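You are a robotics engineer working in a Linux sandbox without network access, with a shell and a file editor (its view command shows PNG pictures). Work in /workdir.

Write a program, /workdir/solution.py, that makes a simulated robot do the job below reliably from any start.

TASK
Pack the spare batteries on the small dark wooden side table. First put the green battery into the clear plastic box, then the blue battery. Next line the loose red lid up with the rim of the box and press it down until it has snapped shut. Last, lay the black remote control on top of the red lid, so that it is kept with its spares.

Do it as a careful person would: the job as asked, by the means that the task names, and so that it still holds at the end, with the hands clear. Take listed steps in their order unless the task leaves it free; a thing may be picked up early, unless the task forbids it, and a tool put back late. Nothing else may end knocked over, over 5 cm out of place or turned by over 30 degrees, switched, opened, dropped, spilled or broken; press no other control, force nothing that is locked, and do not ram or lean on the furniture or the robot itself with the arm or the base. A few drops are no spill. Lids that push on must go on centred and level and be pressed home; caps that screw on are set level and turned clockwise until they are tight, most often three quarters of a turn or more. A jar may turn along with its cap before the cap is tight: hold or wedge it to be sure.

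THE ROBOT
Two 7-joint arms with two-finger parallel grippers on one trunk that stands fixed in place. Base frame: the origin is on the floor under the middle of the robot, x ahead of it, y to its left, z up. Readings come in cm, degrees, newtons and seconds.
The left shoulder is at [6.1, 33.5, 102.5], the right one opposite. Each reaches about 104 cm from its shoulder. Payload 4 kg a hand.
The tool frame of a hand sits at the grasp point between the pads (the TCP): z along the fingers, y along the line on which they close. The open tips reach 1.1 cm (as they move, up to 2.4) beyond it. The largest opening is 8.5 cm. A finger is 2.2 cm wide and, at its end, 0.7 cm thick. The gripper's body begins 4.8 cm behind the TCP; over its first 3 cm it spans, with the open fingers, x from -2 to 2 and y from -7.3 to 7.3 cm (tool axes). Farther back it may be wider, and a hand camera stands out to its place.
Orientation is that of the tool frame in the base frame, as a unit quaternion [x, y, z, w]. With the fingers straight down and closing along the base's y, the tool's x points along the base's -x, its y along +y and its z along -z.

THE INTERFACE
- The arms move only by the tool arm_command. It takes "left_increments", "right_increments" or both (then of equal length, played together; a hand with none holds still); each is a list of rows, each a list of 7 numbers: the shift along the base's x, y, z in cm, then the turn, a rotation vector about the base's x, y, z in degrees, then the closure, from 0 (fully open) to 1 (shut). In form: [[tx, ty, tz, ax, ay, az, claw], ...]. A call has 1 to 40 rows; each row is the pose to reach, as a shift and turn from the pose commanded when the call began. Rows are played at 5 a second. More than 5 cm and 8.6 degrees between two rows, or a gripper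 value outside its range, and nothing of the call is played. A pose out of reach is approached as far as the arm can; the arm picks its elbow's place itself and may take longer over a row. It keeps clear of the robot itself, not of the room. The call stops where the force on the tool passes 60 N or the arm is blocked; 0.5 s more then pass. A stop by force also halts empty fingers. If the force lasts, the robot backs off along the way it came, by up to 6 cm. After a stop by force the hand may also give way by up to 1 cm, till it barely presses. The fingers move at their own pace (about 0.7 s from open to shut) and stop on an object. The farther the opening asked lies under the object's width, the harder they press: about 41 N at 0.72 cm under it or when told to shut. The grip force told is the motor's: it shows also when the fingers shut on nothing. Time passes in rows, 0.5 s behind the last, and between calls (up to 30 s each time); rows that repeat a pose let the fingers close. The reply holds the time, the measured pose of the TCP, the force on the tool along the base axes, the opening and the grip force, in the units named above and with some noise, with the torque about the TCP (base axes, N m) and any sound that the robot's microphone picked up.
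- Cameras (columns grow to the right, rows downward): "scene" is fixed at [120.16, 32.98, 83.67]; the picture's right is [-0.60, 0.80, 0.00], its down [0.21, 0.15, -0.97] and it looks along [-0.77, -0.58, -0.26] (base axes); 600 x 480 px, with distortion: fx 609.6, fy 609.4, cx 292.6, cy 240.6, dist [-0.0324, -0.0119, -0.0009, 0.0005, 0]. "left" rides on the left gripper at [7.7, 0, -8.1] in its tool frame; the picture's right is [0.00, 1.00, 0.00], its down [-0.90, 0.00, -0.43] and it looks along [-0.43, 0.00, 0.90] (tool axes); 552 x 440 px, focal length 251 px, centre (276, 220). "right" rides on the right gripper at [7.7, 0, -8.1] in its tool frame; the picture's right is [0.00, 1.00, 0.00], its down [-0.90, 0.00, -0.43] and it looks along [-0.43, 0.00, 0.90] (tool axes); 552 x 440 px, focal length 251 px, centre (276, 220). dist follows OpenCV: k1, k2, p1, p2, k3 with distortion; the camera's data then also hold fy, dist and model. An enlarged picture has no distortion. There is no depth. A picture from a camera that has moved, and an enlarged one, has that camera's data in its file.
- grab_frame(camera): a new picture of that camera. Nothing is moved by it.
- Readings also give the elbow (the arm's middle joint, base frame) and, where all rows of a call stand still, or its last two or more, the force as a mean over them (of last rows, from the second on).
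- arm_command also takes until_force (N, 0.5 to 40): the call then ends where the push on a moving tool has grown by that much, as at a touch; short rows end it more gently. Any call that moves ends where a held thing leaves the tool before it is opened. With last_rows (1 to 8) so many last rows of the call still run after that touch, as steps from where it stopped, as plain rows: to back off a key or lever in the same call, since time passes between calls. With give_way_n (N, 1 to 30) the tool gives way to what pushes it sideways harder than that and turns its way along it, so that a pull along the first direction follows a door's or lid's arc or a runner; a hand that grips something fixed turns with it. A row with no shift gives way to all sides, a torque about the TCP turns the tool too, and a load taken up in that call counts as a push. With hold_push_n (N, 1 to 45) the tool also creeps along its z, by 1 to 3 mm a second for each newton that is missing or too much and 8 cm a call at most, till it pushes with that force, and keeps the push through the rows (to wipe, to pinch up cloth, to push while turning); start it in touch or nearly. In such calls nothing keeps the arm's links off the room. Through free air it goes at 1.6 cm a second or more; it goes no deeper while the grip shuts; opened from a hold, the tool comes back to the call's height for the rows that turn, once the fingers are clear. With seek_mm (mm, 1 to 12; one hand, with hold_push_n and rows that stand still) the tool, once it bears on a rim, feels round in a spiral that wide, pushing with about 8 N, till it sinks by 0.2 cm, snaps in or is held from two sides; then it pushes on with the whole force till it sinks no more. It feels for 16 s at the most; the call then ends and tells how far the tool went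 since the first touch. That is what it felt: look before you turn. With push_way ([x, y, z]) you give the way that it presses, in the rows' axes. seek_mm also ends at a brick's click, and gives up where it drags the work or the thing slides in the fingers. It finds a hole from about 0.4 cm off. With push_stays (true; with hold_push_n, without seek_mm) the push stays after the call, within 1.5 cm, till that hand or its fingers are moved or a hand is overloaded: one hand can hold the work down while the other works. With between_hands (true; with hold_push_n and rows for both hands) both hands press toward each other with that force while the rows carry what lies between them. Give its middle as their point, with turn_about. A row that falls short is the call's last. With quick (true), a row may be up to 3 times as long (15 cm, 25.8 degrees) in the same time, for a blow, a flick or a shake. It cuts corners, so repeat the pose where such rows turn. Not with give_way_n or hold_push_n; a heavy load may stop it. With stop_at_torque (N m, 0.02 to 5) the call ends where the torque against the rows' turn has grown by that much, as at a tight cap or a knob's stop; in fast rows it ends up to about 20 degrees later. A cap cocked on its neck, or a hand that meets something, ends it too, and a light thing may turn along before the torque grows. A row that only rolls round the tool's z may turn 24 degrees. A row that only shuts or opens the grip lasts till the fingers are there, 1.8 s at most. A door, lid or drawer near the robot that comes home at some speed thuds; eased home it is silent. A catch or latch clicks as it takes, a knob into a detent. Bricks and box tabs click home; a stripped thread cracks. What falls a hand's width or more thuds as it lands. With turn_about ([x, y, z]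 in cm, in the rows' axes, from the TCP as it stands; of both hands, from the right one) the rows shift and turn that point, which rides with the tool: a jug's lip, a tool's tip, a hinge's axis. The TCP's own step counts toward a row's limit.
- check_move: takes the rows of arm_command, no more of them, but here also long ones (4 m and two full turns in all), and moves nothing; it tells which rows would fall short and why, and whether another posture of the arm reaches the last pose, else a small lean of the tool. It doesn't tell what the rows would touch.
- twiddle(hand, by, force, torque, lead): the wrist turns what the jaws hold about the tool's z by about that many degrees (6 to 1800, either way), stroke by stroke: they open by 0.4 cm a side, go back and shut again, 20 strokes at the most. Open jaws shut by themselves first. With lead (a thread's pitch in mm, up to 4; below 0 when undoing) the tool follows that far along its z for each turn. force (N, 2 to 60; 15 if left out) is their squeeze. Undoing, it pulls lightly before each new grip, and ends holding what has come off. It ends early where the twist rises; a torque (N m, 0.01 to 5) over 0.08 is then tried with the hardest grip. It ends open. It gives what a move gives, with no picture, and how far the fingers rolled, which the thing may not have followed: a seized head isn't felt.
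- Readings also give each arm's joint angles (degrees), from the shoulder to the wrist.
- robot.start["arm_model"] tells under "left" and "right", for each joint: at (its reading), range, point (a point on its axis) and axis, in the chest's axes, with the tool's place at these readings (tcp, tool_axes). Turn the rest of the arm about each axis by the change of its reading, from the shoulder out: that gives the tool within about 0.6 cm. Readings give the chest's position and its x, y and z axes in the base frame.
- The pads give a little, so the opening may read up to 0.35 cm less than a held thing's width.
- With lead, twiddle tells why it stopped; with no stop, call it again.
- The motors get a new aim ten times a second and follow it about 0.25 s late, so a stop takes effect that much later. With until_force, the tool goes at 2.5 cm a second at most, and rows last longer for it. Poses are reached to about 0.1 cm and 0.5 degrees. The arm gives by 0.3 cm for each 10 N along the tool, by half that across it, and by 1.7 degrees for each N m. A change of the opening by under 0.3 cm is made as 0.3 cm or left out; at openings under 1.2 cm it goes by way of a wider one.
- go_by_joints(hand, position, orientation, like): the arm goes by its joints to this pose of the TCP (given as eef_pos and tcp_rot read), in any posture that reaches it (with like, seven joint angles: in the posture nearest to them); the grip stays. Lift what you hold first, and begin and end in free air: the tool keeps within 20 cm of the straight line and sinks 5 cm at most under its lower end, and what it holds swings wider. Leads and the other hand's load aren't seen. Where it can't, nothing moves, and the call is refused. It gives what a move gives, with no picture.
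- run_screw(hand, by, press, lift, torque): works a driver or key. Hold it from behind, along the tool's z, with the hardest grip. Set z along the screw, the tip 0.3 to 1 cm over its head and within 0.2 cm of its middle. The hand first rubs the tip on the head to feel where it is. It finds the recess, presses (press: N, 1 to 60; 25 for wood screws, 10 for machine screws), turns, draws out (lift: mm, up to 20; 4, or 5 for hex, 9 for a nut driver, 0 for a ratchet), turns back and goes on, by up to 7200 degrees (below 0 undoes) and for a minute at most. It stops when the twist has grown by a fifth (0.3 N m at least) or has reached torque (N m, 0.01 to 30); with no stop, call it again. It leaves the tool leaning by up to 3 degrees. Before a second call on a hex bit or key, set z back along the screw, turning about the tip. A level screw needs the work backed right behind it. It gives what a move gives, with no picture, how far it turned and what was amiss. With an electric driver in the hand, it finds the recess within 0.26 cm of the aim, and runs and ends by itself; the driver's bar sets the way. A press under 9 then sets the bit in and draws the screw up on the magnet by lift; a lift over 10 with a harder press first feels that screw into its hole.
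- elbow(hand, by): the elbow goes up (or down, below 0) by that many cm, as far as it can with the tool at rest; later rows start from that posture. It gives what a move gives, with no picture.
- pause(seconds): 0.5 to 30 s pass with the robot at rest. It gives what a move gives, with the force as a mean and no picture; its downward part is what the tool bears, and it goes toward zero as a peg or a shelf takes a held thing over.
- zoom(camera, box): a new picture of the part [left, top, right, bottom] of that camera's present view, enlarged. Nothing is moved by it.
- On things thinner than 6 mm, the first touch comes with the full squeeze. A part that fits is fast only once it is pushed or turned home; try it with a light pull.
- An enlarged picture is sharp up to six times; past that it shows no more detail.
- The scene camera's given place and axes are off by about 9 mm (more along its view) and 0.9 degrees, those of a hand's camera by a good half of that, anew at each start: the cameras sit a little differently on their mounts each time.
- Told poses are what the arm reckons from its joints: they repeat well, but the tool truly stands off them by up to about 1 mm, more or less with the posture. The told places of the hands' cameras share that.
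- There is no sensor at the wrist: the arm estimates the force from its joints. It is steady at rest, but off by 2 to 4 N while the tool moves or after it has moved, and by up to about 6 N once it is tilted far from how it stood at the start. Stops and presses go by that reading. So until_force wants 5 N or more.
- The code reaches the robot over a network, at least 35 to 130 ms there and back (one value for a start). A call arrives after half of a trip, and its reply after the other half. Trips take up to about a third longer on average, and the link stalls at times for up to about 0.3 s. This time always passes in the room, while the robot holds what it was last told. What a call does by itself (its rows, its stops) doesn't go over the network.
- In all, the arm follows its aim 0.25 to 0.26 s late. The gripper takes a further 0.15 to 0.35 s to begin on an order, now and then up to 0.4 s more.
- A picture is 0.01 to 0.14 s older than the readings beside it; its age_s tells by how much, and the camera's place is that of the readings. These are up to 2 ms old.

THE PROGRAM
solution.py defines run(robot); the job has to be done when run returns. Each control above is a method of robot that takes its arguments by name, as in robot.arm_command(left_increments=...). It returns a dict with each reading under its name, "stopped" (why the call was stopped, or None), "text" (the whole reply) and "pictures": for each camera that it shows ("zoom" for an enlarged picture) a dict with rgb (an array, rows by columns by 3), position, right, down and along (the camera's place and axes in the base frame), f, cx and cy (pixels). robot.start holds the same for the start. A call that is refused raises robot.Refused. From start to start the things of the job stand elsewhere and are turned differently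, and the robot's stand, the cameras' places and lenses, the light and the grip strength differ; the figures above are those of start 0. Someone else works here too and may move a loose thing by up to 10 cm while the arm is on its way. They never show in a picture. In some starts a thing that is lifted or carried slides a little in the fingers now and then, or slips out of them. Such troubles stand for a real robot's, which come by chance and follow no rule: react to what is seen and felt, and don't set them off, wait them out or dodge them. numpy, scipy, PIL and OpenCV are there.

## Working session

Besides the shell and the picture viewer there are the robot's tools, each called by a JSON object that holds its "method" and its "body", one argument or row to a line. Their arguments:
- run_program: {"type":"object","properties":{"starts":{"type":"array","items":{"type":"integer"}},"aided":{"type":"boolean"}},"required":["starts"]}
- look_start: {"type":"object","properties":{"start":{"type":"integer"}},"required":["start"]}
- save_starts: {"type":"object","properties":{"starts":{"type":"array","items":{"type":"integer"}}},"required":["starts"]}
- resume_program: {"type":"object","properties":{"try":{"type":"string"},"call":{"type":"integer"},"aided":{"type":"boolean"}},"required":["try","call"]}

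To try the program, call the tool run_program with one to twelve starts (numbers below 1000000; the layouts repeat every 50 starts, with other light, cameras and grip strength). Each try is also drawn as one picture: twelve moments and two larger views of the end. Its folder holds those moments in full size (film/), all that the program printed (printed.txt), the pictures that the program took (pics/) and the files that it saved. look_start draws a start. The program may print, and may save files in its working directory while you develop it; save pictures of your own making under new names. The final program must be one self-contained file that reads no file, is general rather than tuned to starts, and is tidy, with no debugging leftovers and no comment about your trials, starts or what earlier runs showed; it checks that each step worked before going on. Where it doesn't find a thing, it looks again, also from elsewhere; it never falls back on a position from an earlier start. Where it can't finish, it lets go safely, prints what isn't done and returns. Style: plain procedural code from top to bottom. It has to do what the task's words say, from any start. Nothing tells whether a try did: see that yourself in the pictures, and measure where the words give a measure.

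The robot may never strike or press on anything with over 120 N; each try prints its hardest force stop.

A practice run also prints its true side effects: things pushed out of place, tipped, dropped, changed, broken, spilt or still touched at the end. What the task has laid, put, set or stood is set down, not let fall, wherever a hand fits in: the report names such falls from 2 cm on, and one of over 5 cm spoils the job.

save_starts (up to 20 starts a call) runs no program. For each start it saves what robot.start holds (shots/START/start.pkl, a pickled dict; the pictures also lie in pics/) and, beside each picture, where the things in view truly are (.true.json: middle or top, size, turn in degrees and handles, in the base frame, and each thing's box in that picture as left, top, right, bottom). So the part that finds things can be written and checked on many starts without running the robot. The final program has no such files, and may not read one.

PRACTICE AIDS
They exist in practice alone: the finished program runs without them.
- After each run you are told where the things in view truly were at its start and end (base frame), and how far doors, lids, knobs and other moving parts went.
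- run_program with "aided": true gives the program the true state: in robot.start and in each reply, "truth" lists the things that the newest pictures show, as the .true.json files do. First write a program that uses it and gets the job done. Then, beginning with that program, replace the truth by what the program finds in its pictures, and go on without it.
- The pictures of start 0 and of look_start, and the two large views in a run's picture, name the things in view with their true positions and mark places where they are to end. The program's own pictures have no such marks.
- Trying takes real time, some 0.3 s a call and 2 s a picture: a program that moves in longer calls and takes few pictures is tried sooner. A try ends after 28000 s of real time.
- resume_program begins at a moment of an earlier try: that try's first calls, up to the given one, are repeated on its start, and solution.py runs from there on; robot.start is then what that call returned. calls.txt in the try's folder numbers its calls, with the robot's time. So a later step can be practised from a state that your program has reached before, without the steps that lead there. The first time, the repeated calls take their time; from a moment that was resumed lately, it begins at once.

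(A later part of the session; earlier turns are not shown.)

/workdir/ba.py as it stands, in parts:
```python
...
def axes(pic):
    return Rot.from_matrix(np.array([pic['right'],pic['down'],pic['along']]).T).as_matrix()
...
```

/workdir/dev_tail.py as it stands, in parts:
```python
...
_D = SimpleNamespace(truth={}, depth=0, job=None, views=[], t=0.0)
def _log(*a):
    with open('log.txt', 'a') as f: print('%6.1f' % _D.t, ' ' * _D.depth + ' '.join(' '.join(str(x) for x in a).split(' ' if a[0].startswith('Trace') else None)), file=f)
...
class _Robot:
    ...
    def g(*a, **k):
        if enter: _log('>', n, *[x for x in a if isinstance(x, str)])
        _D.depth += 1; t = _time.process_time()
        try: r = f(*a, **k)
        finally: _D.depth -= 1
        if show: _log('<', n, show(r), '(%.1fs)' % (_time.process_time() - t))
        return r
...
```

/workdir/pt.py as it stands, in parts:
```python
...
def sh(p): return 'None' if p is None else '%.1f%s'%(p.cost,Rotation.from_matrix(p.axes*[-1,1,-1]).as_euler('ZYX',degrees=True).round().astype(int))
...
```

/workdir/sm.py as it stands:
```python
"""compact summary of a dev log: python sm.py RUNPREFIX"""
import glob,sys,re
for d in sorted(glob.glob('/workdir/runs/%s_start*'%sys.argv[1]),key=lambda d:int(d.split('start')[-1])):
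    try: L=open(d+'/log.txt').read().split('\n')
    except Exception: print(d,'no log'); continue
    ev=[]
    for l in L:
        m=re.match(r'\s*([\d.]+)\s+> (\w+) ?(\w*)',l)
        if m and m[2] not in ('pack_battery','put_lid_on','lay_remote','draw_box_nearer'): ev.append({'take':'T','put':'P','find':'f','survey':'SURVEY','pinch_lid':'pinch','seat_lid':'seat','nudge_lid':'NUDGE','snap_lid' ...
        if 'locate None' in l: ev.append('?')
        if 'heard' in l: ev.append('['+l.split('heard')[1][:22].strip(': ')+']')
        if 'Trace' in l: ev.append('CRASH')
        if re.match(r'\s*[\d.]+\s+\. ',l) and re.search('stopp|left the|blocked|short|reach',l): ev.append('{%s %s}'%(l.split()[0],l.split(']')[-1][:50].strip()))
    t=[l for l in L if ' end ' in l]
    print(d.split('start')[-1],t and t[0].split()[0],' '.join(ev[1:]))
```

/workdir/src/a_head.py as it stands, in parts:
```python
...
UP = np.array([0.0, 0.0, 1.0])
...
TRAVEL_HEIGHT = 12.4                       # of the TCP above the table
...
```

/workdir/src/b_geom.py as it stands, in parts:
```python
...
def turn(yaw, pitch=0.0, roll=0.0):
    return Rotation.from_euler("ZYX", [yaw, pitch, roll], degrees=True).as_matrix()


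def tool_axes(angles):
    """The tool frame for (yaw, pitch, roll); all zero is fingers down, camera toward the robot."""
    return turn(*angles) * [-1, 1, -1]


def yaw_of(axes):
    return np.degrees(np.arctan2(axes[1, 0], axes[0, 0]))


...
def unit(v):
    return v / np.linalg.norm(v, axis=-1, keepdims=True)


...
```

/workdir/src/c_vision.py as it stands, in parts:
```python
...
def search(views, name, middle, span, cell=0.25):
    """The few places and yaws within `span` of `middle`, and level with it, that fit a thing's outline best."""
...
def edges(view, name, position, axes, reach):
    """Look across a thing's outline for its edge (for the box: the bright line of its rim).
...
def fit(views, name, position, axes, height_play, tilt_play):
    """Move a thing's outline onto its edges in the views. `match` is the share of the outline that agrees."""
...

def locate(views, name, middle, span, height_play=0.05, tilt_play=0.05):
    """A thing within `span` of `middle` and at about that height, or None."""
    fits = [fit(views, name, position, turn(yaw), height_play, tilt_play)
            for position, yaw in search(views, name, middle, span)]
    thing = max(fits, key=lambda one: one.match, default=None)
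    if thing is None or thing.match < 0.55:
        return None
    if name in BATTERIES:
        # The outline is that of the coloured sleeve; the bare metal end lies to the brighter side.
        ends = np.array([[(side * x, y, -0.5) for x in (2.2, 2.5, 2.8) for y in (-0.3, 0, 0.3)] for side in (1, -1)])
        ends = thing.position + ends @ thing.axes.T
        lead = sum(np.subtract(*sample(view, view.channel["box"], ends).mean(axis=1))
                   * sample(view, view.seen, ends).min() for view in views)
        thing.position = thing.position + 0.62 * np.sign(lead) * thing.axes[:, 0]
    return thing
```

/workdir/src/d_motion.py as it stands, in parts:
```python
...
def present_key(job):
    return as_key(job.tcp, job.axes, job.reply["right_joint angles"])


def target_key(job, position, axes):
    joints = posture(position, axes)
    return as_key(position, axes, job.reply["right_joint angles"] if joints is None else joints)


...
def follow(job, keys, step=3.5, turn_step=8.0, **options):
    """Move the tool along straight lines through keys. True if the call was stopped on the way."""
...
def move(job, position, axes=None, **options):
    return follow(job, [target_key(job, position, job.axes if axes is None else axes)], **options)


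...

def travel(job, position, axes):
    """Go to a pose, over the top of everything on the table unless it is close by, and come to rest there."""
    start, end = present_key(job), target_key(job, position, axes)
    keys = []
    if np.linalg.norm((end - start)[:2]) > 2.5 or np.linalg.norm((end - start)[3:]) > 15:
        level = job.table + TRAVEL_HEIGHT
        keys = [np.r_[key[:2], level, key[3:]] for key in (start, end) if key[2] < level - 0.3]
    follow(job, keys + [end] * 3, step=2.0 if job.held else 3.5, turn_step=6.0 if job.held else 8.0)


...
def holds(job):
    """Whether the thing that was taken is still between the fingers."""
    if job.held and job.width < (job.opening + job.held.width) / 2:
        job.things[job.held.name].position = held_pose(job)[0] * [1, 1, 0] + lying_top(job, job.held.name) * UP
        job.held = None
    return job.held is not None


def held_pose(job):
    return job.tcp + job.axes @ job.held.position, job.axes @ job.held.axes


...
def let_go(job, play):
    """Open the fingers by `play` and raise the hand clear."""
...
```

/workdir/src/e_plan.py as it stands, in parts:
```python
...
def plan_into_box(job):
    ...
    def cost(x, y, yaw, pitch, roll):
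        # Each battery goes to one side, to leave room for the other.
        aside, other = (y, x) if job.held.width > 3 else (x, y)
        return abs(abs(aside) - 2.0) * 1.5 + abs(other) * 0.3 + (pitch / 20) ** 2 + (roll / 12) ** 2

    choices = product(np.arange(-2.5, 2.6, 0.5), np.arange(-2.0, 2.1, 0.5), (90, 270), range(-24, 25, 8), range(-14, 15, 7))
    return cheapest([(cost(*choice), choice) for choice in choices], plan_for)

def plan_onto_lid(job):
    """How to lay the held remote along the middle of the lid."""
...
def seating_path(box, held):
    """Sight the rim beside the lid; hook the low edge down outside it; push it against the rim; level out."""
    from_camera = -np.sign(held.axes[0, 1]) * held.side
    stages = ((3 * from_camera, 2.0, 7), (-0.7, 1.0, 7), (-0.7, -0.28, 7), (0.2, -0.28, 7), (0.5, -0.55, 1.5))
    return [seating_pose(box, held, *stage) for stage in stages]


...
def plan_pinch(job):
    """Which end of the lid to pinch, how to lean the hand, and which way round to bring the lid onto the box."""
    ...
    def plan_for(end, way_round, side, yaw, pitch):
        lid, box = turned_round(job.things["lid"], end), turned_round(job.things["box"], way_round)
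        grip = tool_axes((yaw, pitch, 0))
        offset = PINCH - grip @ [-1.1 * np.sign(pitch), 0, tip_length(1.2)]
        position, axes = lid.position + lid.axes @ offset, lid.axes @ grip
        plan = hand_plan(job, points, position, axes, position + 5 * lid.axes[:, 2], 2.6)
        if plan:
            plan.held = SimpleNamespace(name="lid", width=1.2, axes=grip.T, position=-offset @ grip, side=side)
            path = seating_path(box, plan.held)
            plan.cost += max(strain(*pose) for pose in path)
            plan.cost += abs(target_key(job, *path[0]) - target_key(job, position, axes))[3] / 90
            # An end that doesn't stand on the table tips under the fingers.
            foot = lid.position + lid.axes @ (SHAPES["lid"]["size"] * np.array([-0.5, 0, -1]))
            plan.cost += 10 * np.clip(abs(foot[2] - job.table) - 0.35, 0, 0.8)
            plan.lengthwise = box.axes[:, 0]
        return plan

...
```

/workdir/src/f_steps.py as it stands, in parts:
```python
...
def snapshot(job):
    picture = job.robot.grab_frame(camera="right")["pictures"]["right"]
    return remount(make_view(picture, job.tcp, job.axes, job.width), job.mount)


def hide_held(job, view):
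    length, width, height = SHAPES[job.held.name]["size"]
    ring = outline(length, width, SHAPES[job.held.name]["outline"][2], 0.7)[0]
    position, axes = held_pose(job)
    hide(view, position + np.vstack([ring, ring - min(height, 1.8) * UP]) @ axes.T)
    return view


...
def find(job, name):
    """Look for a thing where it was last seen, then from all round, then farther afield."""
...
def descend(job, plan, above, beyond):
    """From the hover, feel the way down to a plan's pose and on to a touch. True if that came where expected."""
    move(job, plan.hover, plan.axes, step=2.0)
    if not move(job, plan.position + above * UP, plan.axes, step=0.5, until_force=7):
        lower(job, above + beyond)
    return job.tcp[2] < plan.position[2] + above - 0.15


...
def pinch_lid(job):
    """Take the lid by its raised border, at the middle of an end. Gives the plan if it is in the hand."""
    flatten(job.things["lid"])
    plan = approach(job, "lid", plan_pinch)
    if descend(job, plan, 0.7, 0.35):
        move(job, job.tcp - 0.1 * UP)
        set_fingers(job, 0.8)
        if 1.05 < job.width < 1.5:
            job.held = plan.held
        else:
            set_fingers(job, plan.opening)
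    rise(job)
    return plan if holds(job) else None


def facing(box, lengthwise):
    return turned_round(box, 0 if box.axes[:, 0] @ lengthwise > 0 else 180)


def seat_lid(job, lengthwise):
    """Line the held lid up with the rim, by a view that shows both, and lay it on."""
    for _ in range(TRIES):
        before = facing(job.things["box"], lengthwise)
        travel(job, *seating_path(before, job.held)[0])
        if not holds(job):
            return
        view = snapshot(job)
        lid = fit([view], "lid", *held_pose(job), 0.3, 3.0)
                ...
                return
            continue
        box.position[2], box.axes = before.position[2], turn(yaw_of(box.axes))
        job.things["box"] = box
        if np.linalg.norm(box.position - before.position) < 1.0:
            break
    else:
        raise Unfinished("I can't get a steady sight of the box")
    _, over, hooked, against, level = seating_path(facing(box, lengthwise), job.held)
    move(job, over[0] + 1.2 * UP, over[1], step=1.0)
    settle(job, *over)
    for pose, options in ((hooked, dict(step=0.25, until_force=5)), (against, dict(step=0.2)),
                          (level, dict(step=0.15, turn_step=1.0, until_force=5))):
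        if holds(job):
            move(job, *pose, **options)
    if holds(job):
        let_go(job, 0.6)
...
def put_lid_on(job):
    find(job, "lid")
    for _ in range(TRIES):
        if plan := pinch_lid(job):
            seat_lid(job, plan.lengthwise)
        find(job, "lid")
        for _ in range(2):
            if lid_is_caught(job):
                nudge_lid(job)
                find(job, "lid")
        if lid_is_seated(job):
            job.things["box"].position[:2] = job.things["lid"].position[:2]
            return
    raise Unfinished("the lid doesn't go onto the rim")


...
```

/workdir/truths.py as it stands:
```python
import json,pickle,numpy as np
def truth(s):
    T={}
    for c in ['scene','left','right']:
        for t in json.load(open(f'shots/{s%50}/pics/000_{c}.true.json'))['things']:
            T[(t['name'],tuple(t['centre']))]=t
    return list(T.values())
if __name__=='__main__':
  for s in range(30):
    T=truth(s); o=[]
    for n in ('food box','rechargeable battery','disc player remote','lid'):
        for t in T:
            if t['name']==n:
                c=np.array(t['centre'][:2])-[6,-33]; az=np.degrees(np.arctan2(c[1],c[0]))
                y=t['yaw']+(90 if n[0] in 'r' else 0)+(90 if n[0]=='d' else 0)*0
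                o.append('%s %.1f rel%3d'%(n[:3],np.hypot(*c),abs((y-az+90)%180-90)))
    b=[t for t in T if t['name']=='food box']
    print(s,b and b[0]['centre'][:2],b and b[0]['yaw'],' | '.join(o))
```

```bash
cd /workdir && cat pt.py | head -60; python - <<'E'
from truths import truth
import numpy as np
for s in range(30):
    T=truth(s); g=lambda n:[t for t in T if t['name']==n]
    c=g('coaster'); 
    print(s,'coaster',c and c[0]['centre'][:2],'box',g('food box')[0]['centre'][:2],round(g('food box')[0]['yaw']),'lid',g('lid')[0]['centre'][:2],g('lid')[0]['tilt'],'rem',g('disc player remote')[0]['centre'][:2])
E
```

```text
import time,sys,glob
exec(''.join(open(f).read() for f in sorted(glob.glob('/workdir/src/[a-f]_*.py'))))
from truths import truth
np.set_printoptions(suppress=True,precision=2,linewidth=200)
def mk(s):
    T=truth(s); job=SimpleNamespace(things={},held=None,by_ends=False,table=47.,opening=8.5)
    job.tcp=np.array([64,-15,70.]); job.axes=tool_axes((190,0,0)); job.reply={'right_joint angles':[0]*7}
    bs=sorted([t for t in T if t['name']=='rechargeable battery'],key=lambda t:-t['centre'][1])
    def add(n,t,z,dy): job.things[n]=SimpleNamespace(name=n,position=np.array([*t['centre'][:2],z]),axes=turn(t['yaw']+dy))
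    for n,t in zip(BATTERIES,bs): add(n,t,48.4,90)
    for t in T:
        if t['name']=='food box': add('box',t,53.1,0)
        if t['name']=='lid': add('lid',t,49.7,0)
        if t['name']=='disc player remote': add('remote',t,48.8,90)
    return job
def sh(p): return 'None' if p is None else '%.1f%s'%(p.cost,Rotation.from_matrix(p.axes*[-1,1,-1]).as_euler('ZYX',degrees=True).round().astype(int))
def at(job,p): job.tcp,job.axes=p.position,p.axes; job.reply={'right_joint angles':posture(p.position,p.axes)}
if __name__=='__main__':
  for s in eval(sys.argv[1]):
    job=mk(s); o=[]; t=time.time()
    for n in BATTERIES:
        p=plan_grip(job,n); at(job,p); job.held=p.held; job.by_ends=p.held.width>3
        c=clearance(obstacles(job,[n]),p.position,p.axes,finger_blocks(p.opening)+HAND_BLOCKS)
        q=plan_into_box(job); at(job,q); c2=clearance(obstacles(job,[n]),q.position,q.axes,finger_blocks(q.opening)+HAND_BLOCKS)
        job.things[n].position,job.things[n].axes=held_pose(job); job.things[n].position[2]=48.7;job.things[n].axes=turn(yaw_of(job.things[n].axes))
        o.append('%s %s c%.1f > %s c%.1f %s'%('E' if p.held.width>2 else 'A',sh(p),c,sh(q),c2,((job.things[n].position-job.things['box'].position)@job.things['box'].axes)[:2].round(1))); job.held=None
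    box=job.things['box']; by=0
    while not (p:=plan_pinch(job,box)) and by<8: box.position=box.position-[.5,0,0]; by+=.5
    o.append('lid %s by %.1f'%(sh(p),by))
    job.things['lid']=SimpleNamespace(name='lid',position=box.position+[0,0,.7],axes=box.axes)
    p=plan_grip(job,'remote'); at(job,p); job.held=p.held; o.append('rem %s > %s'%(sh(p),sh(plan_onto_lid(job))))
    print(s,' | '.join(o),'%.1fs'%(time.time()-t))
0 coaster [80.9, 2.0] box [78.6, -19.6] 82 lid [58.4, -15.0] 0 rem [56.5, 4.0]
1 coaster [72.0, -6.2] box [69.9, -26.2] 37 lid [49.5, -23.2] 0 rem [53.0, -5.2]
2 coaster [72.0, -0.6] box [66.7, -20.0] 104 lid [49.5, -17.6] 0 rem [53.0, 0.4]
3 coaster [] box [79.0, -19.8] -148 lid [63.3, -15.0] 0 rem [66.8, 3.0]
4 coaster [75.2, 2.0] box [70.4, -15.5] -101 lid [52.7, -15.0] 0 rem [51.3, 5.1]
5 coaster [] box [82.0, -21.9] 75 lid [59.5, -19.5] 4 rem [56.6, 0.2]
6 coaster [76.4, -3.0] box [68.7, -26.3] -174 lid [53.9, -20.0] 0 rem [57.4, -2.0]
7 coaster [77.0, -2.5] box [69.0, -19.5] -90 lid [54.5, -19.6] 4 rem [58.6, 4.2]
8 coaster [72.0, -6.5] box [69.5, -25.5] -108 lid [49.5, -23.5] 0 rem [52.8, -1.5]
9 coaster [77.0, -1.7] box [72.2, -22.7] -15 lid [54.5, -18.7] 0 rem [53.7, 0.1]
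10 coaster [77.0, -8.1] box [71.0, -27.0] -164 lid [54.5, -25.1] 4 rem [55.9, -1.7]
11 coaster [72.0, -4.3] box [65.7, -21.3] -62 lid [49.5, -21.3] 4 rem [49.4, 1.9]
12 coaster [72.0, -1.2] box [69.7, -21.8] 26 lid [49.5, -18.2] 0 rem [52.1, 4.6]
13 coaster [] box [77.0, -22.4] -139 lid [59.0, -20.0] 0 rem [60.6, -1.9]
14 coaster [77.0, 4.4] box [74.5, -20.7] 116 lid [54.5, -12.6] 0 rem [58.0, 5.4]
15 coaster [80.6, 2.0] box [72.0, -17.5] 85 lid [58.1, -15.0] 0 rem [61.6, 3.0]
16 coaster [73.4, 2.0] box [68.7, -16.8] -143 lid [50.9, -15.0] 0 rem [54.4, 3.0]
17 coaster [] box [74.8, -22.9] 3 lid [54.5, -20.5] 4 rem [56.3, -2.1]
18 coaster [] box [81.9, -20.7] 109 lid [63.6, -15.0] 0 rem [60.7, 3.3]
19 coaster [77.0, -6.6] box [68.4, -26.8] 81 lid [54.5, -23.6] 0 rem [58.4, -2.3]
20 coaster [] box [80.4, -18.3] 109 lid [63.3, -15.0] 0 rem [66.8, 3.0]
21 coaster [78.7, -3.0] box [74.4, -18.8] 24 lid [56.2, -20.0] 0 rem [59.7, -2.0]
22 coaster [77.0, -4.2] box [75.5, -21.3] 70 lid [54.5, -21.2] 4 rem [54.3, 0.2]
23 coaster [77.0, -6.4] box [77.4, -23.9] 71 lid [54.5, -23.4] 0 rem [57.0, -2.1]
24 coaster [73.5, 2.0] box [79.0, -21.4] -99 lid [51.0, -15.0] 0 rem [54.5, 3.0]
25 coaster [75.7, 2.0] box [71.7, -10.6] 156 lid [53.2, -15.0] 0 rem [56.7, 3.0]
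26 coaster [68.6, 2.0] box [64.7, -11.3] 169 lid [46.1, -15.0] 0 rem [49.6, 3.0]
27 coaster [77.0, -2.2] box [69.0, -19.2] -90 lid [54.5, -19.2] 0 rem [53.8, 0.1]
28 coaster [72.0, -2.3] box [68.8, -21.3] -67 lid [49.5, -19.5] 4 rem [48.8, 3.2]
29 coaster [84.4, 2.0] box [78.9, -19.3] 61 lid [61.9, -15.0] 0 rem [59.7, 4.4]
```

```bash
cd /workdir && python - <<'E'
def sub(f,a,b):
    s=open(f).read(); assert s.count(a)==1,(f,a,s.count(a)); open(f,'w').write(s.replace(a,b))
F='src/f_steps.py'; P='src/e_plan.py'; M='src/d_motion.py'; V='src/c_vision.py'
sub(M,'''def travel(job, position, axes):
    """Go to a pose, over the top of everything on the table unless it is close by, and come to rest there."""
    start, end = present_key(job), target_key(job, position, axes)
    keys = []
    if np.linalg.norm((end - start)[:2]) > 2.5 or np.linalg.norm((end - start)[3:]) > 15:
        level = job.table + TRAVEL_HEIGHT
        keys = [np.r_[key[:2], level, key[3:]] for key in (start, end) if key[2] < level - 0.3]
    follow(job, keys + [end] * 3, step=2.0 if job.held else 3.5, turn_step=6.0 if job.held else 8.0)
''','''def arc(job, start, end):
    """Keys between two others that carry the held thing in a bow toward the table's middle, away from its edges."""
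    first, last = (key[:3] + tool_axes(key[3:]) @ job.held.position for key in (start, end))
    bow = (job.middle - (first + last) / 2) * [1, 1, 0] * min(0.5, np.linalg.norm(last - first) / 40)
    keys = []
    for share in (0.25, 0.5, 0.75):
        angles = (start + share * (end - start))[3:]
        place = first + share * (last - first) + 4 * share * (1 - share) * bow
        keys.append(np.r_[place - tool_axes(angles) @ job.held.position, angles])
    return keys


def travel(job, position, axes):
    """Go to a pose, over the top of everything on the table unless it is close by, and come to rest there."""
    start, end = present_key(job), target_key(job, position, axes)
    keys = []
    if np.linalg.norm((end - start)[:2]) > 2.5 or np.linalg.norm((end - start)[3:]) > 15:
        up, over = (np.r_[key[:2], max(key[2], job.table + TRAVEL_HEIGHT - 0.1), key[3:]] for key in (start, end))
        keys = [up] * int(up[2] > start[2]) + (arc(job, up, over) if job.held else []) + [over] * int(over[2] > end[2])
    follow(job, keys + [end] * 3, step=2.2 if job.held else 3.5, turn_step=7.0 if job.held else 8.0)
''')
sub(V,'''def locate(views, name, middle, span, height_play=0.05, tilt_play=0.05):
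    """A thing within `span` of `middle` and at about that height, or None."""
    fits = [fit(views, name, position, turn(yaw), height_play, tilt_play)
            for position, yaw in search(views, name, middle, span)]
''','''def locate(views, name, middle, span, height_play=0.05, tilt_play=0.05, expected=None):
    """A thing within `span` of `middle` and at about that height, or None. Its `expected` axes are tried, too."""
    guesses = [(position, turn(yaw)) for position, yaw in search(views, name, middle, span)]
    guesses += [] if expected is None else [(middle, expected)]
    fits = [fit(views, name, *guess, height_play, tilt_play) for guess in guesses]
''')
sub(P,'stages = ((3 * from_camera, 2.0, 7),','stages = ((2.7 * from_camera, 2.0, 7),')
sub(P,'''            # An end that''','''            # The lid is sighted beside the box, and that had better be over the table than over its edge.
            plan.cost += 4 * max(0.0, path[0][1][:2, 0] @ unit((job.middle - box.position)[:2]))
            # An end that''')
sub(P,'''        # Each battery goes to one side, to leave room for the other.
        aside, other = (y, x) if job.held.width > 3 else (x, y)
        return abs(abs(aside) - 2.0) * 1.5 + abs(other) * 0.3 + (pitch / 20) ** 2 + (roll / 12) ** 2

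    choices = product(np.arange(-2.5, 2.6, 0.5), np.arange(-2.0, 2.1, 0.5), (90, 270), range(-24, 25, 8), range(-14, 15, 7))
''','''        # Each battery goes toward a corner, to leave room for the other.
        short = np.maximum((2.0, 2.0) if job.held.width > 3 else (3.2, 0.0), abs(np.array([x, y]))) - np.abs([x, y])
        return short @ [1.5, 2.0] + (pitch / 20) ** 2 + (roll / 12) ** 2

    choices = product(np.linspace(-3.2, 3.2, 9), np.linspace(-2, 2, 7), (90, 270), range(-24, 25, 8), range(-14, 15, 7))
''')
s=open(F).read()
a=s.index('def seat_lid'); b=s.index('    _, over, hooked')
s=s[:a]+'''def sight_rim(job, box):
    """With the lid beside the rim, see in one view how it lies in the hand and where the box is. None if it isn't."""
    view = snapshot(job)
    lid = fit([view], "lid", *held_pose(job), 0.3, 3.0)
    if lid.match > 0.55:
        job.held.position, job.held.axes = (lid.position - job.tcp) @ job.axes, job.axes.T @ lid.axes
    seen = locate([hide_held(job, view)], "box", box.position, 4, expected=box.axes)
    if seen is None or np.linalg.norm(seen.position - box.position) > 1.5:
        return None
    seen.position[2], seen.axes = box.position[2], turn(yaw_of(seen.axes))
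    return facing(seen, box.axes[:, 0])


def seat_lid(job, plan):
    """Line the held lid up with the rim and lay it on. If the box has gone, put the lid back and look for the box."""
    box = facing(job.things["box"], plan.lengthwise)
    travel(job, *seating_path(box, job.held)[0])
    if not holds(job):
        return
    box = sight_rim(job, box)
    if box is None:
        travel(job, plan.hover, plan.axes)
        descend(job, plan, 0.7, 0.0)
        if holds(job):
            let_go(job, 1.4)
        find(job, "box")
        return
    job.things["box"] = box
'''+s[b:].replace('seating_path(facing(box, lengthwise), job.held)','seating_path(box, job.held)',1)
s=s.replace('seat_lid(job, plan.lengthwise)','seat_lid(job, plan)').replace('move(job, job.tcp - 0.1 * UP)','move(job, job.tcp - 0.2 * UP)')
open(F,'w').write(s)
s=open('pt.py').read()
a=s.index("    box=job.things['box']; by=0"); b=s.index("    job.things['lid']=SimpleNamespace")
s=s[:a]+"    box=job.things['box']; p=plan_pinch(job); P=seating_path(facing(box,p.lengthwise),p.held); o.append('lid %s>%s'%(sh(p),target_key(job,*P[0])[3:].round().astype(int)))\n"+s[b:]
s=s.replace("    return job\n","    job.middle=np.r_[np.mean([t.position[:2] for t in job.things.values()],axis=0),47]\n    return job\n")
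s=s.replace("o.append('rem %s > %s'%(sh(p),sh(plan_onto_lid(job))))","plan_onto_lid(job)").replace("'%s %s c%.1f > %s c%.1f %s'%('E' if p.held.width>2 else 'A',sh(p),c,","'%s %s c%.1f %s'%('E' if p.held.width>2 else 'A',")
open('pt.py','w').write(s)
E
python pt.py 'range(30)' | sed 's/  */ /g'
```

```text
0 E 3.6[172 24 7] c0.6 [-1.5 -1.7] | E 7.2[172 8 -7] c0.6 [0.7 0.8] | lid 1.3[180 4 0]>[172 11 0] 2.5s
1 A 0.8[127 0 7] c0.9 [-3.1 -0.1] | A 1.2[127 0 -7] c0.7 [ 3.1 -0. ] | lid 1.6[180 -8 0]>[127 -15 0] 1.1s
2 E 3.7[-166 -8 -7] c0.6 [1.5 1.2] | E 4.1[-166 8 -7] c0.6 [ 1.5 -1.2] | lid 0.5[180 -4 0]>[194 3 0] 3.5s
3 E 3.7[-58 -8 14] c1.1 [-2.2 1.9] | E 5.5[122 0 -14] c0.8 [-1.4 -1.3] | lid 1.0[180 0 0]>[122 -7 0] 2.0s
4 A 1.2[169 0 7] c0.9 [3.1 0.1] | A 1.0[169 0 -7] c0.7 [-3.1 -0. ] | lid 0.5[180 -4 0]>[169 3 0] 0.8s
5 A 3.1[165 16 -14] c1.1 [ 3.1 -0.2] | A 7.1[165 16 0] c0.6 [-0.8 0.1] | lid 2.8[180 8 0]>[165 15 0] 2.0s
6 E 4.1[96 -8 7] c0.6 [ 1.5 -1.2] | E 3.8[96 8 7] c0.6 [1.5 1.2] | lid 1.6[180 -4 0]>[ 96 -11 0] 5.6s
7 A 0.7[180 0 -7] c0.7 [-3.1 0. ] | A 1.1[180 0 7] c0.7 [ 3.1 -0. ] | lid 0.0[180 0 0]>[180 7 0] 0.9s
8 A 1.5[162 0 -7] c0.7 [-3.1 -0. ] | A 1.0[162 0 7] c0.7 [3.1 0. ] | lid 0.8[180 -4 0]>[162 3 0] 1.1s
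9 A 1.2[-105 8 -7] c0.9 [-3.1 0.1] | A 1.3[-105 0 7] c0.7 [ 3.1 -0. ] | lid 1.8[180 -4 0]>[75 3 0] 1.1s
10 A 1.0[106 8 -7] c0.8 [-3.1 0. ] | A 1.3[106 0 7] c0.7 [ 3.1 -0. ] | lid 1.4[180 -4 0]>[106 -11 0] 1.3s
11 E 2.8[-152 -16 7] c0.7 [ 1.5 -1.8] | E 3.9[-152 8 -7] c0.6 [-1.5 1.2] | lid 0.9[180 -4 0]>[208 -11 0] 3.0s
12 A 0.7[-64 0 -7] c0.9 [-3.1 0.1] | A 1.3[116 0 -7] c0.7 [ 3.1 -0. ] | lid 1.7[180 -8 0]>[116 -15 0] 1.1s
13 A 2.6[131 16 -7] c0.6 [-3.1 0.1] | A 4.9[-49 -16 -7] c0.8 [3.1 0.4] | lid 1.3[180 0 0]>[131 -7 0] 2.5s
14 E 3.5[ 26 -16 7] c0.7 [ 1.5 -1.8] | A 3.6[-154 0 14] c1.1 [-3. 0.8] | lid 0.5[180 0 0]>[206 7 0] 2.6s
15 E 2.4[175 16 7] c0.7 [-1.5 -1.8] | E 4.4[175 0 -14] c0.8 [2.2 1.3] | lid 0.2[180 0 0]>[175 7 0] 2.4s
16 E 3.9[127 -8 -7] c0.6 [-1.5 -1.2] | A 3.6[127 0 7] c0.5 [3.1 0.7] | lid 1.5[180 -4 0]>[127 -11 0] 5.2s
17 E 3.7[ 93 -16 -7] c0.6 [1.5 1.8] | E 4.2[93 8 -7] c1.0 [ 0.7 -1.2] | lid 1.7[180 -4 0]>[ 93 -11 0] 3.2s
18 E 3.3[-161 24 -7] c0.7 [ 1.5 -1.7] | E 10.0[-161 16 -7] c0.4 [0.7 0.9] | lid 2.3[180 12 0]>[199 19 0] 1.9s
19 A 1.5[171 0 7] c0.9 [-3.1 -0.1] | A 1.0[171 0 -7] c0.7 [3.1 0. ] | lid 0.2[180 0 0]>[171 7 0] 1.1s
20 E 3.3[-161 24 -7] c0.7 [ 1.5 -1.7] | A 5.3[-161 16 7] c0.3 [-3.1 0. ] | lid 1.8[180 12 0]>[199 19 0] 1.8s
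21 E 3.7[-66 -16 7] c0.6 [ 1.5 -1.8] | A 8.4[-66 -8 0] c0.1 [-3.2 0.1] | lid 1.5[180 -4 0]>[114 -11 0] 4.6s
22 A 1.7[160 8 7] c0.7 [-3.1 0. ] | A 1.5[160 8 -7] c0.7 [3.1 0.1] | lid 0.6[180 -4 0]>[160 3 0] 1.0s
23 A 2.2[161 8 -14] c1.3 [3. 0.] | A 2.0[161 8 7] c0.8 [-3.1 -0. ] | lid 0.9[180 -4 0]>[161 3 0] 1.5s
24 A 2.8[171 16 -14] c0.7 [-3. -0.] | A 3.3[171 16 7] c0.6 [3.1 0.5] | lid 2.7[180 4 0]>[171 11 0] 1.6s
25 E 3.7[ 66 -16 -7] c0.6 [-1.5 -1.8] | E 5.0[-114 0 7] c0.7 [-1.5 0.7] | lid 1.2[180 0 0]>[246 7 0] 4.1s
26 E 4.1[-101 8 7] c0.6 [-1.5 -1.2] | E 3.8[-101 -8 7] c0.6 [-1.5 1.2] | lid 1.9[180 -4 0]>[ 79 -11 0] 5.8s
27 A 2.4[180 8 7] c0.9 [3.1 0.2] | A 1.3[180 0 -7] c0.7 [-3.1 0. ] | lid 0.0[180 0 0]>[180 7 0] 1.5s
28 A 2.2[-157 8 -7] c0.9 [-3.1 0.2] | A 1.1[-157 0 7] c0.7 [ 3.1 -0. ] | lid 0.6[180 -4 0]>[203 3 0] 1.3s
29 E 3.1[-29 -16 7] c0.7 [ 1.5 -1.8] | E 7.1[151 8 -14] c0.7 [1.4 0.8] | lid 0.6[180 0 0]>[151 7 0] 2.4s
```

```bash
cd /workdir && cat > dev_drop.py <<'E'

# ---- recovery test: let the lid go once, somewhere on its way
_call0 = _Robot.__getattr__
_D.dropped = False; _D.in_seat = False; _D.calls = 0
def _getattr(s, n):
    f = _call0(s, n)
    def call(**k):
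        if n == 'arm_command' and _D.in_seat and not _D.dropped:
            rng = np.random.default_rng(int(abs(s.start['right_eef_pos'][0] * 1000 + s.start['right_eef_pos'][1] * 77)) + SEED)
            which, u = rng.choice(WHICH), rng.uniform(*SPAN)
            if _D.calls == which:
                rows = [list(r) for r in k['right_increments']]
                i = int(max(0, (len(rows) - 2) * u - 2)) if which == 0 else 0
                rows = (rows + [list(rows[-1]) for _ in range(6)])[:max(i + 6, 1)]
                for r in rows[i:i + 2]: r[6] = 0.72
                k['right_increments'] = rows; _D.dropped = True
                _log('DROP', which, round(u, 2))
            _D.calls += 1
        return f(**k)
    return call
_Robot.__getattr__ = _getattr
_seat = seat_lid
def seat_lid(*a):
    _D.in_seat = True
    try: return _seat(*a)
    finally: _D.in_seat = False
E
cat > build.sh <<'E'
#!/bin/bash
cd /workdir; cat src/[a-f]_*.py > solution.py; [ "$1" = final ] || cat dev_tail.py >> solution.py
[ "$1" = drop ] && { echo "$2" >> solution.py; cat dev_drop.py >> solution.py; }
python -m py_compile solution.py && wc -l solution.py
E
sed -i "s/        if 'locate None' in l: ev.append('?')/        if 'locate None' in l: ev.append('?')\n        if 'DROP' in l: ev.append('DROP'+l.split('DROP')[1])/" sm.py
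./build.sh drop 'SEED, WHICH, SPAN = 1, [0, 0, 0, 0, 1], (0.35, 1.0)'
```

```text
1168 solution.py
```

{"method": "run_program", "body": {
  "starts": [16,17,22,23,25,26,28,29],
  "aided": true
}}

```text
start 16: the program ran to its end; ended at 188 s after 117 calls; force stops 0; side effects: none; picture: runs/026_start16/film.png
truly, at the start (base frame, cm): rechargeable battery middle [65.9, 4.0, 47.7], turned 0.0 degrees; food box middle [68.7, -16.8, 50.0], turned -143.0 degrees; rechargeable battery middle [58.8, -3.3, 47.7], turned 19.0 degrees; disc player remote middle [54.4, 3.0, 47.9], turned -90.0 degrees; lid middle [50.9, -15.0, 48.8], turned -90.0 degrees; disc player remote eject button middle [61.0, 4.1, 49.0], slid to -0.0 (shut 0.0, open 0.2); disc player remote play button middle [58.6, 4.1, 49.0], slid to -0.0 (shut 0.0, open 0.2); disc player remote stop button middle [58.6, 1.9, 49.0], slid to -0.0 (shut 0.0, open 0.2); coaster middle [73.4, 2.0, 47.2], turned -90.0 degrees
truly, at the end (base frame, cm): rechargeable battery middle [69.7, -15.4, 48.1], turned -55.0 degrees; food box middle [68.4, -16.9, 50.0], turned -146.0 degrees; rechargeable battery middle [66.1, -19.4, 48.1], turned 32.0 degrees; disc player remote middle [68.4, -16.9, 54.7], turned -56.0 degrees; lid middle [68.4, -16.9, 52.9], turned -146.0 degrees; disc player remote play button middle [71.3, -13.7, 55.8], slid to -0.0 (shut 0.0, open 0.2); disc player remote stop button middle [72.5, -15.5, 55.8], slid to -0.0 (shut 0.0, open 0.2); disc player remote eject button middle [73.3, -12.3, 55.8], slid to -0.0 (shut 0.0, open 0.2); coaster middle [73.4, 2.0, 47.2], turned -90.0 degrees
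truly, parts that move: disc player remote eject button slides from 0 (shut) to 2 (open) mm: -0 at the start, -0 to -0 on the way, -0 at the end; disc player remote play button slides from 0 (shut) to 2 (open) mm: -0 at the start, -0 to -0 on the way, -0 at the end; disc player remote stop button slides from 0 (shut) to 2 (open) mm: -0 at the start, -0 to -0 on the way, -0 at the end
Done: both batteries are in the shut box and the remote lies on its lid.

start 17: the program ran to its end; ended at 237 s after 143 calls; force stops 0; side effects: none; picture: runs/026_start17/film.png
truly, at the start (base frame, cm): rechargeable battery middle [68.5, 4.8, 47.7], turned 37.0 degrees; food box middle [74.8, -22.9, 50.0], turned 3.0 degrees; rechargeable battery middle [66.4, -13.0, 47.7], turned 148.0 degrees; disc player remote middle [56.3, -2.1, 47.9], turned -57.0 degrees; lid middle [54.5, -20.5, 48.3], turned -90.0 degrees; disc player remote eject button middle [61.3, 2.4, 49.0], slid to -0.0 (shut 0.0, open 0.2); disc player remote play button middle [59.2, 1.1, 49.0], slid to -0.0 (shut 0.0, open 0.2); disc player remote stop button middle [60.4, -0.8, 49.0], slid to -0.0 (shut 0.0, open 0.2)
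truly, at the end (base frame, cm): rechargeable battery middle [76.6, -25.0, 48.1], turned 96.0 degrees; food box middle [75.0, -23.6, 50.0], turned 4.0 degrees; rechargeable battery middle [76.6, -22.0, 48.1], turned 92.0 degrees; disc player remote middle [74.9, -23.6, 54.7], turned -86.0 degrees; lid middle [75.0, -23.6, 52.9], turned 4.0 degrees; disc player remote play button middle [79.0, -22.2, 55.8], slid to -0.0 (shut 0.0, open 0.2); disc player remote stop button middle [79.1, -24.4, 55.8], slid to -0.0 (shut 0.0, open 0.2); disc player remote eject button middle [81.4, -22.0, 55.8], slid to -0.0 (shut 0.0, open 0.2); coaster middle [77.0, -3.4, 47.2], turned -90.0 degrees
truly, parts that move: disc player remote eject button slides from 0 (shut) to 2 (open) mm: -0 at the start, -0 to -0 on the way, -0 at the end; disc player remote play button slides from 0 (shut) to 2 (open) mm: -0 at the start, -0 to -0 on the way, -0 at the end; disc player remote stop button slides from 0 (shut) to 2 (open) mm: -0 at the start, -0 to -0 on the way, -0 at the end
Done: both batteries are in the shut box and the remote lies on its lid.

start 22: the program ran to its end; ended at 200 s after 119 calls; force stops 0; side effects: none; picture: runs/026_start22/film.png
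truly, at the start (base frame, cm): rechargeable battery middle [69.5, -2.2, 47.7], turned 0.0 degrees; food box middle [75.5, -21.3, 50.0], turned 70.0 degrees; rechargeable battery middle [66.0, -9.2, 47.7], turned -90.0 degrees; disc player remote middle [54.3, 0.2, 47.9], turned -10.0 degrees; lid middle [54.5, -21.2, 48.3], turned -90.0 degrees; disc player remote eject button middle [54.3, 6.9, 49.0], slid to -0.0 (shut 0.0, open 0.2); disc player remote play button middle [53.9, 4.5, 49.0], slid to -0.0 (shut 0.0, open 0.2); disc player remote stop button middle [56.1, 4.1, 49.0], slid to -0.0 (shut 0.0, open 0.2); grey cushion middle [22.1, -48.0, 52.3]; coaster middle [77.0, -4.2, 47.2], turned -90.0 degrees
truly, at the end (base frame, cm): rechargeable battery middle [74.9, -24.3, 48.1], turned -110.0 degrees; food box middle [76.0, -21.1, 50.0], turned 71.0 degrees; rechargeable battery middle [77.0, -18.1, 48.1], turned -108.0 degrees; disc player remote middle [76.1, -20.9, 54.7], turned -19.0 degrees; lid middle [76.0, -21.1, 52.9], turned 71.0 degrees; disc player remote stop button middle [78.5, -17.3, 55.8], slid to -0.0 (shut 0.0, open 0.2); disc player remote eject button middle [77.2, -14.3, 55.8], slid to -0.0 (shut 0.0, open 0.2); disc player remote play button middle [76.4, -16.6, 55.8], slid to -0.0 (shut 0.0, open 0.2); coaster middle [77.0, -4.2, 47.2], turned -90.0 degrees
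truly, parts that move: disc player remote eject button slides from 0 (shut) to 2 (open) mm: -0 at the start, -0 to -0 on the way, -0 at the end; disc player remote play button slides from 0 (shut) to 2 (open) mm: -0 at the start, -0 to -0 on the way, -0 at the end; disc player remote stop button slides from 0 (shut) to 2 (open) mm: -0 at the start, -0 to -0 on the way, -0 at the end
Done: both batteries are in the shut box and the remote lies on its lid.

start 23: the program ran to its end; ended at 217 s after 130 calls; force stops 0; side effects: none; picture: runs/026_start23/film.png
truly, at the start (base frame, cm): rechargeable battery middle [68.5, -1.4, 47.7], turned 137.0 degrees; food box middle [77.4, -23.9, 50.0], turned 71.0 degrees; rechargeable battery middle [62.7, -30.6, 47.7], turned -16.0 degrees; disc player remote middle [57.0, -2.1, 47.9], turned -12.0 degrees; lid middle [54.5, -23.4, 48.8], turned -90.0 degrees; disc player remote eject button middle [57.2, 4.6, 49.0], slid to -0.0 (shut 0.0, open 0.2); disc player remote stop button middle [58.9, 1.8, 49.0], slid to -0.0 (shut 0.0, open 0.2); disc player remote play button middle [56.8, 2.2, 49.0], slid to -0.0 (shut 0.0, open 0.2); grey cushion middle [22.1, -53.0, 52.3]; coaster middle [77.0, -6.4, 47.2], turned -90.0 degrees
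truly, at the end (base frame, cm): rechargeable battery middle [79.1, -21.0, 48.1], turned 73.0 degrees; food box middle [77.7, -24.2, 50.0], turned 71.0 degrees; rechargeable battery middle [76.8, -27.2, 48.1], turned 70.0 degrees; disc player remote middle [77.5, -24.2, 54.7], turned -20.0 degrees; lid middle [77.7, -24.2, 52.9], turned -109.0 degrees; disc player remote eject button middle [78.8, -17.6, 55.8], slid to -0.0 (shut 0.0, open 0.2); disc player remote play button middle [77.9, -19.9, 55.8], slid to -0.0 (shut 0.0, open 0.2); disc player remote stop button middle [80.0, -20.6, 55.8], slid to -0.0 (shut 0.0, open 0.2); coaster middle [77.0, -6.4, 47.2], turned -90.0 degrees
truly, parts that move: disc player remote eject button slides from 0 (shut) to 2 (open) mm: -0 at the start, -0 to -0 on the way, -0 at the end; disc player remote stop button slides from 0 (shut) to 2 (open) mm: -0 at the start, -0 to -0 on the way, -0 at the end; disc player remote play button slides from 0 (shut) to 2 (open) mm: -0 at the start, -0 to -0 on the way, -0 at the end
Done: both batteries are in the shut box and the remote lies on its lid.

start 25: the program ran to its end; ended at 222 s after 133 calls; force stops 0; side effects: none; picture: runs/026_start25/film.png
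truly, at the start (base frame, cm): rechargeable battery middle [68.2, 4.0, 47.7], turned 0.0 degrees; food box middle [71.7, -10.6, 50.0], turned 156.0 degrees; rechargeable battery middle [60.3, -12.0, 47.7], turned -3.0 degrees; disc player remote middle [56.7, 3.0, 47.9], turned -90.0 degrees; lid middle [53.2, -15.0, 48.8], turned -90.0 degrees; disc player remote play button middle [60.9, 4.1, 49.0], slid to -0.0 (shut 0.0, open 0.2); disc player remote eject button middle [63.3, 4.1, 49.0], slid to -0.0 (shut 0.0, open 0.2); disc player remote stop button middle [60.9, 1.9, 49.0], slid to -0.0 (shut 0.0, open 0.2); coaster middle [75.7, 2.0, 47.2], turned -90.0 degrees; grey cushion middle [17.1, -48.0, 52.3]
truly, at the end (base frame, cm): rechargeable battery middle [73.9, -9.7, 48.1], turned -115.0 degrees; food box middle [71.7, -10.6, 50.0], turned 156.0 degrees; rechargeable battery middle [71.9, -12.3, 48.1], turned 66.0 degrees; disc player remote middle [56.7, 3.0, 47.9], turned -90.0 degrees; lid middle [56.2, -17.0, 47.8], turned -64.0 degrees; disc player remote stop button middle [60.9, 1.9, 49.0], slid to -0.0 (shut 0.0, open 0.2); disc player remote play button middle [60.9, 4.1, 49.0], slid to -0.0 (shut 0.0, open 0.2); disc player remote eject button middle [63.3, 4.1, 49.0], slid to -0.0 (shut 0.0, open 0.2); coaster middle [75.7, 2.0, 47.2], turned -90.0 degrees; grey cushion middle [17.1, -48.0, 52.3]
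truly, parts that move: disc player remote play button slides from 0 (shut) to 2 (open) mm: -0 at the start, -0 to -0 on the way, -0 at the end; disc player remote eject button slides from 0 (shut) to 2 (open) mm: -0 at the start, -0 to -0 on the way, -0 at the end; disc player remote stop button slides from 0 (shut) to 2 (open) mm: -0 at the start, -0 to -0 on the way, -0 at the end
Stopped: the lid doesn't go onto the rim. Not done: put the lid on the box; press the lid shut; lay the remote on the lid.

start 26: the program ran to its end; ended at 289 s after 178 calls; force stops 0; side effects: none; picture: runs/026_start26/film.png
truly, at the start (base frame, cm): rechargeable battery middle [61.1, 4.0, 47.7], turned 0.0 degrees; food box middle [64.7, -11.3, 50.0], turned 169.0 degrees; rechargeable battery middle [57.6, -3.0, 47.7], turned -90.0 degrees; disc player remote middle [49.6, 3.0, 47.9], turned -90.0 degrees; lid middle [46.1, -15.0, 48.8], turned -90.0 degrees; disc player remote eject button middle [56.2, 4.1, 49.0], slid to -0.0 (shut 0.0, open 0.2); disc player remote play button middle [53.8, 4.1, 49.0], slid to -0.0 (shut 0.0, open 0.2); disc player remote stop button middle [53.8, 1.9, 49.0], slid to -0.0 (shut 0.0, open 0.2); coaster middle [68.6, 2.0, 47.2], turned -90.0 degrees
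truly, at the end (base frame, cm): rechargeable battery middle [65.1, -12.8, 48.1], turned 84.0 degrees; food box middle [63.9, -11.2, 50.0], turned 172.0 degrees; rechargeable battery middle [62.5, -9.6, 48.1], turned -96.0 degrees; disc player remote middle [63.9, -11.2, 54.7], turned -98.0 degrees; lid middle [63.9, -11.2, 52.9], turned 172.0 degrees; disc player remote play button middle [68.2, -10.6, 55.8], slid to -0.0 (shut 0.0, open 0.2); disc player remote eject button middle [70.5, -10.9, 55.8], slid to -0.0 (shut 0.0, open 0.2); disc player remote stop button middle [67.9, -12.8, 55.8], slid to -0.0 (shut 0.0, open 0.2); coaster middle [68.6, 2.0, 47.2], turned -90.0 degrees
truly, parts that move: disc player remote eject button slides from 0 (shut) to 2 (open) mm: -0 at the start, -0 to -0 on the way, -0 at the end; disc player remote play button slides from 0 (shut) to 2 (open) mm: -0 at the start, -0 to -0 on the way, -0 at the end; disc player remote stop button slides from 0 (shut) to 2 (open) mm: -0 at the start, -0 to -0 on the way, -0 at the end
Done: both batteries are in the shut box and the remote lies on its lid.

start 28: the program ran to its end; ended at 113 s after 68 calls; force stops 0; side effects: none; picture: runs/026_start28/film.png
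truly, at the start (base frame, cm): rechargeable battery middle [74.7, 6.0, 47.7], turned -101.0 degrees; food box middle [68.8, -21.3, 50.0], turned -67.0 degrees; rechargeable battery middle [58.1, -2.2, 47.7], turned 137.0 degrees; disc player remote middle [48.8, 3.2, 47.9], turned -14.0 degrees; lid middle [49.5, -19.5, 48.3], turned -90.0 degrees; disc player remote eject button middle [49.4, 9.9, 49.0], slid to -0.0 (shut 0.0, open 0.2); disc player remote stop button middle [50.9, 7.0, 49.0], slid to -0.0 (shut 0.0, open 0.2); disc player remote play button middle [48.8, 7.5, 49.0], slid to -0.0 (shut 0.0, open 0.2); coaster middle [72.0, -2.3, 47.2], turned -90.0 degrees; grey cushion middle [17.1, -48.0, 52.3]
truly, at the end (base frame, cm): rechargeable battery middle [67.9, -18.5, 48.1], turned -62.0 degrees; food box middle [68.8, -21.3, 50.0], turned -67.0 degrees; rechargeable battery middle [70.5, -24.3, 48.1], turned 115.0 degrees; disc player remote middle [48.8, 3.2, 47.9], turned -14.0 degrees; lid middle [60.0, -16.6, 50.8], turned -88.0 degrees; coaster middle [72.0, -2.3, 47.2], turned -90.0 degrees; disc player remote stop button middle [50.9, 7.0, 49.0], slid to -0.0 (shut 0.0, open 0.2); disc player remote play button middle [48.8, 7.5, 49.0], slid to -0.0 (shut 0.0, open 0.2); disc player remote eject button middle [49.4, 9.9, 49.0], slid to -0.0 (shut 0.0, open 0.2)
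truly, parts that move: disc player remote eject button slides from 0 (shut) to 2 (open) mm: -0 at the start, -0 to -0 on the way, -0 at the end; disc player remote stop button slides from 0 (shut) to 2 (open) mm: -0 at the start, -0 to -0 on the way, -0 at the end; disc player remote play button slides from 0 (shut) to 2 (open) mm: -0 at the start, -0 to -0 on the way, -0 at the end
Stopped: the lid is out of reach. Not done: put the lid on the box; press the lid shut; lay the remote on the lid.

start 29: the program ran to its end; ended at 206 s after 122 calls; force stops 0; side effects: none; picture: runs/026_start29/film.png
truly, at the start (base frame, cm): rechargeable battery middle [76.9, 4.0, 47.7], turned 0.0 degrees; food box middle [78.9, -19.3, 50.0], turned 61.0 degrees; rechargeable battery middle [66.3, -2.1, 47.7], turned 81.0 degrees; disc player remote middle [59.7, 4.4, 47.9], turned -102.0 degrees; lid middle [61.9, -15.0, 48.8], turned -90.0 degrees; disc player remote play button middle [64.0, 4.6, 49.0], slid to -0.0 (shut 0.0, open 0.2); disc player remote eject button middle [66.4, 4.1, 49.0], slid to -0.0 (shut 0.0, open 0.2); disc player remote stop button middle [63.6, 2.5, 49.0], slid to -0.0 (shut 0.0, open 0.2); grey cushion middle [27.1, -48.0, 52.3]; coaster middle [84.4, 2.0, 47.2], turned -90.0 degrees
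truly, at the end (base frame, cm): rechargeable battery middle [81.4, -18.6, 48.1], turned 155.0 degrees; food box middle [79.3, -19.3, 50.0], turned 63.0 degrees; rechargeable battery middle [79.3, -17.6, 48.1], turned -24.0 degrees; disc player remote middle [79.5, -19.3, 54.7], turned -25.0 degrees; lid middle [79.3, -19.3, 52.9], turned -117.0 degrees; disc player remote play button middle [80.3, -15.0, 55.8], slid to -0.0 (shut 0.0, open 0.2); disc player remote eject button middle [81.3, -12.9, 55.8], slid to -0.0 (shut 0.0, open 0.2); disc player remote stop button middle [82.2, -16.0, 55.8], slid to -0.0 (shut 0.0, open 0.2); coaster middle [84.4, 2.0, 47.2], turned -90.0 degrees
truly, parts that move: disc player remote play button slides from 0 (shut) to 2 (open) mm: -0 at the start, -0 to -0 on the way, -0 at the end; disc player remote eject button slides from 0 (shut) to 2 (open) mm: -0 at the start, -0 to -0 on the way, -0 at the end; disc player remote stop button slides from 0 (shut) to 2 (open) mm: -0 at the start, -0 to -0 on the way, -0 at the end
Done: both batteries are in the shut box and the remote lies on its lid.
```

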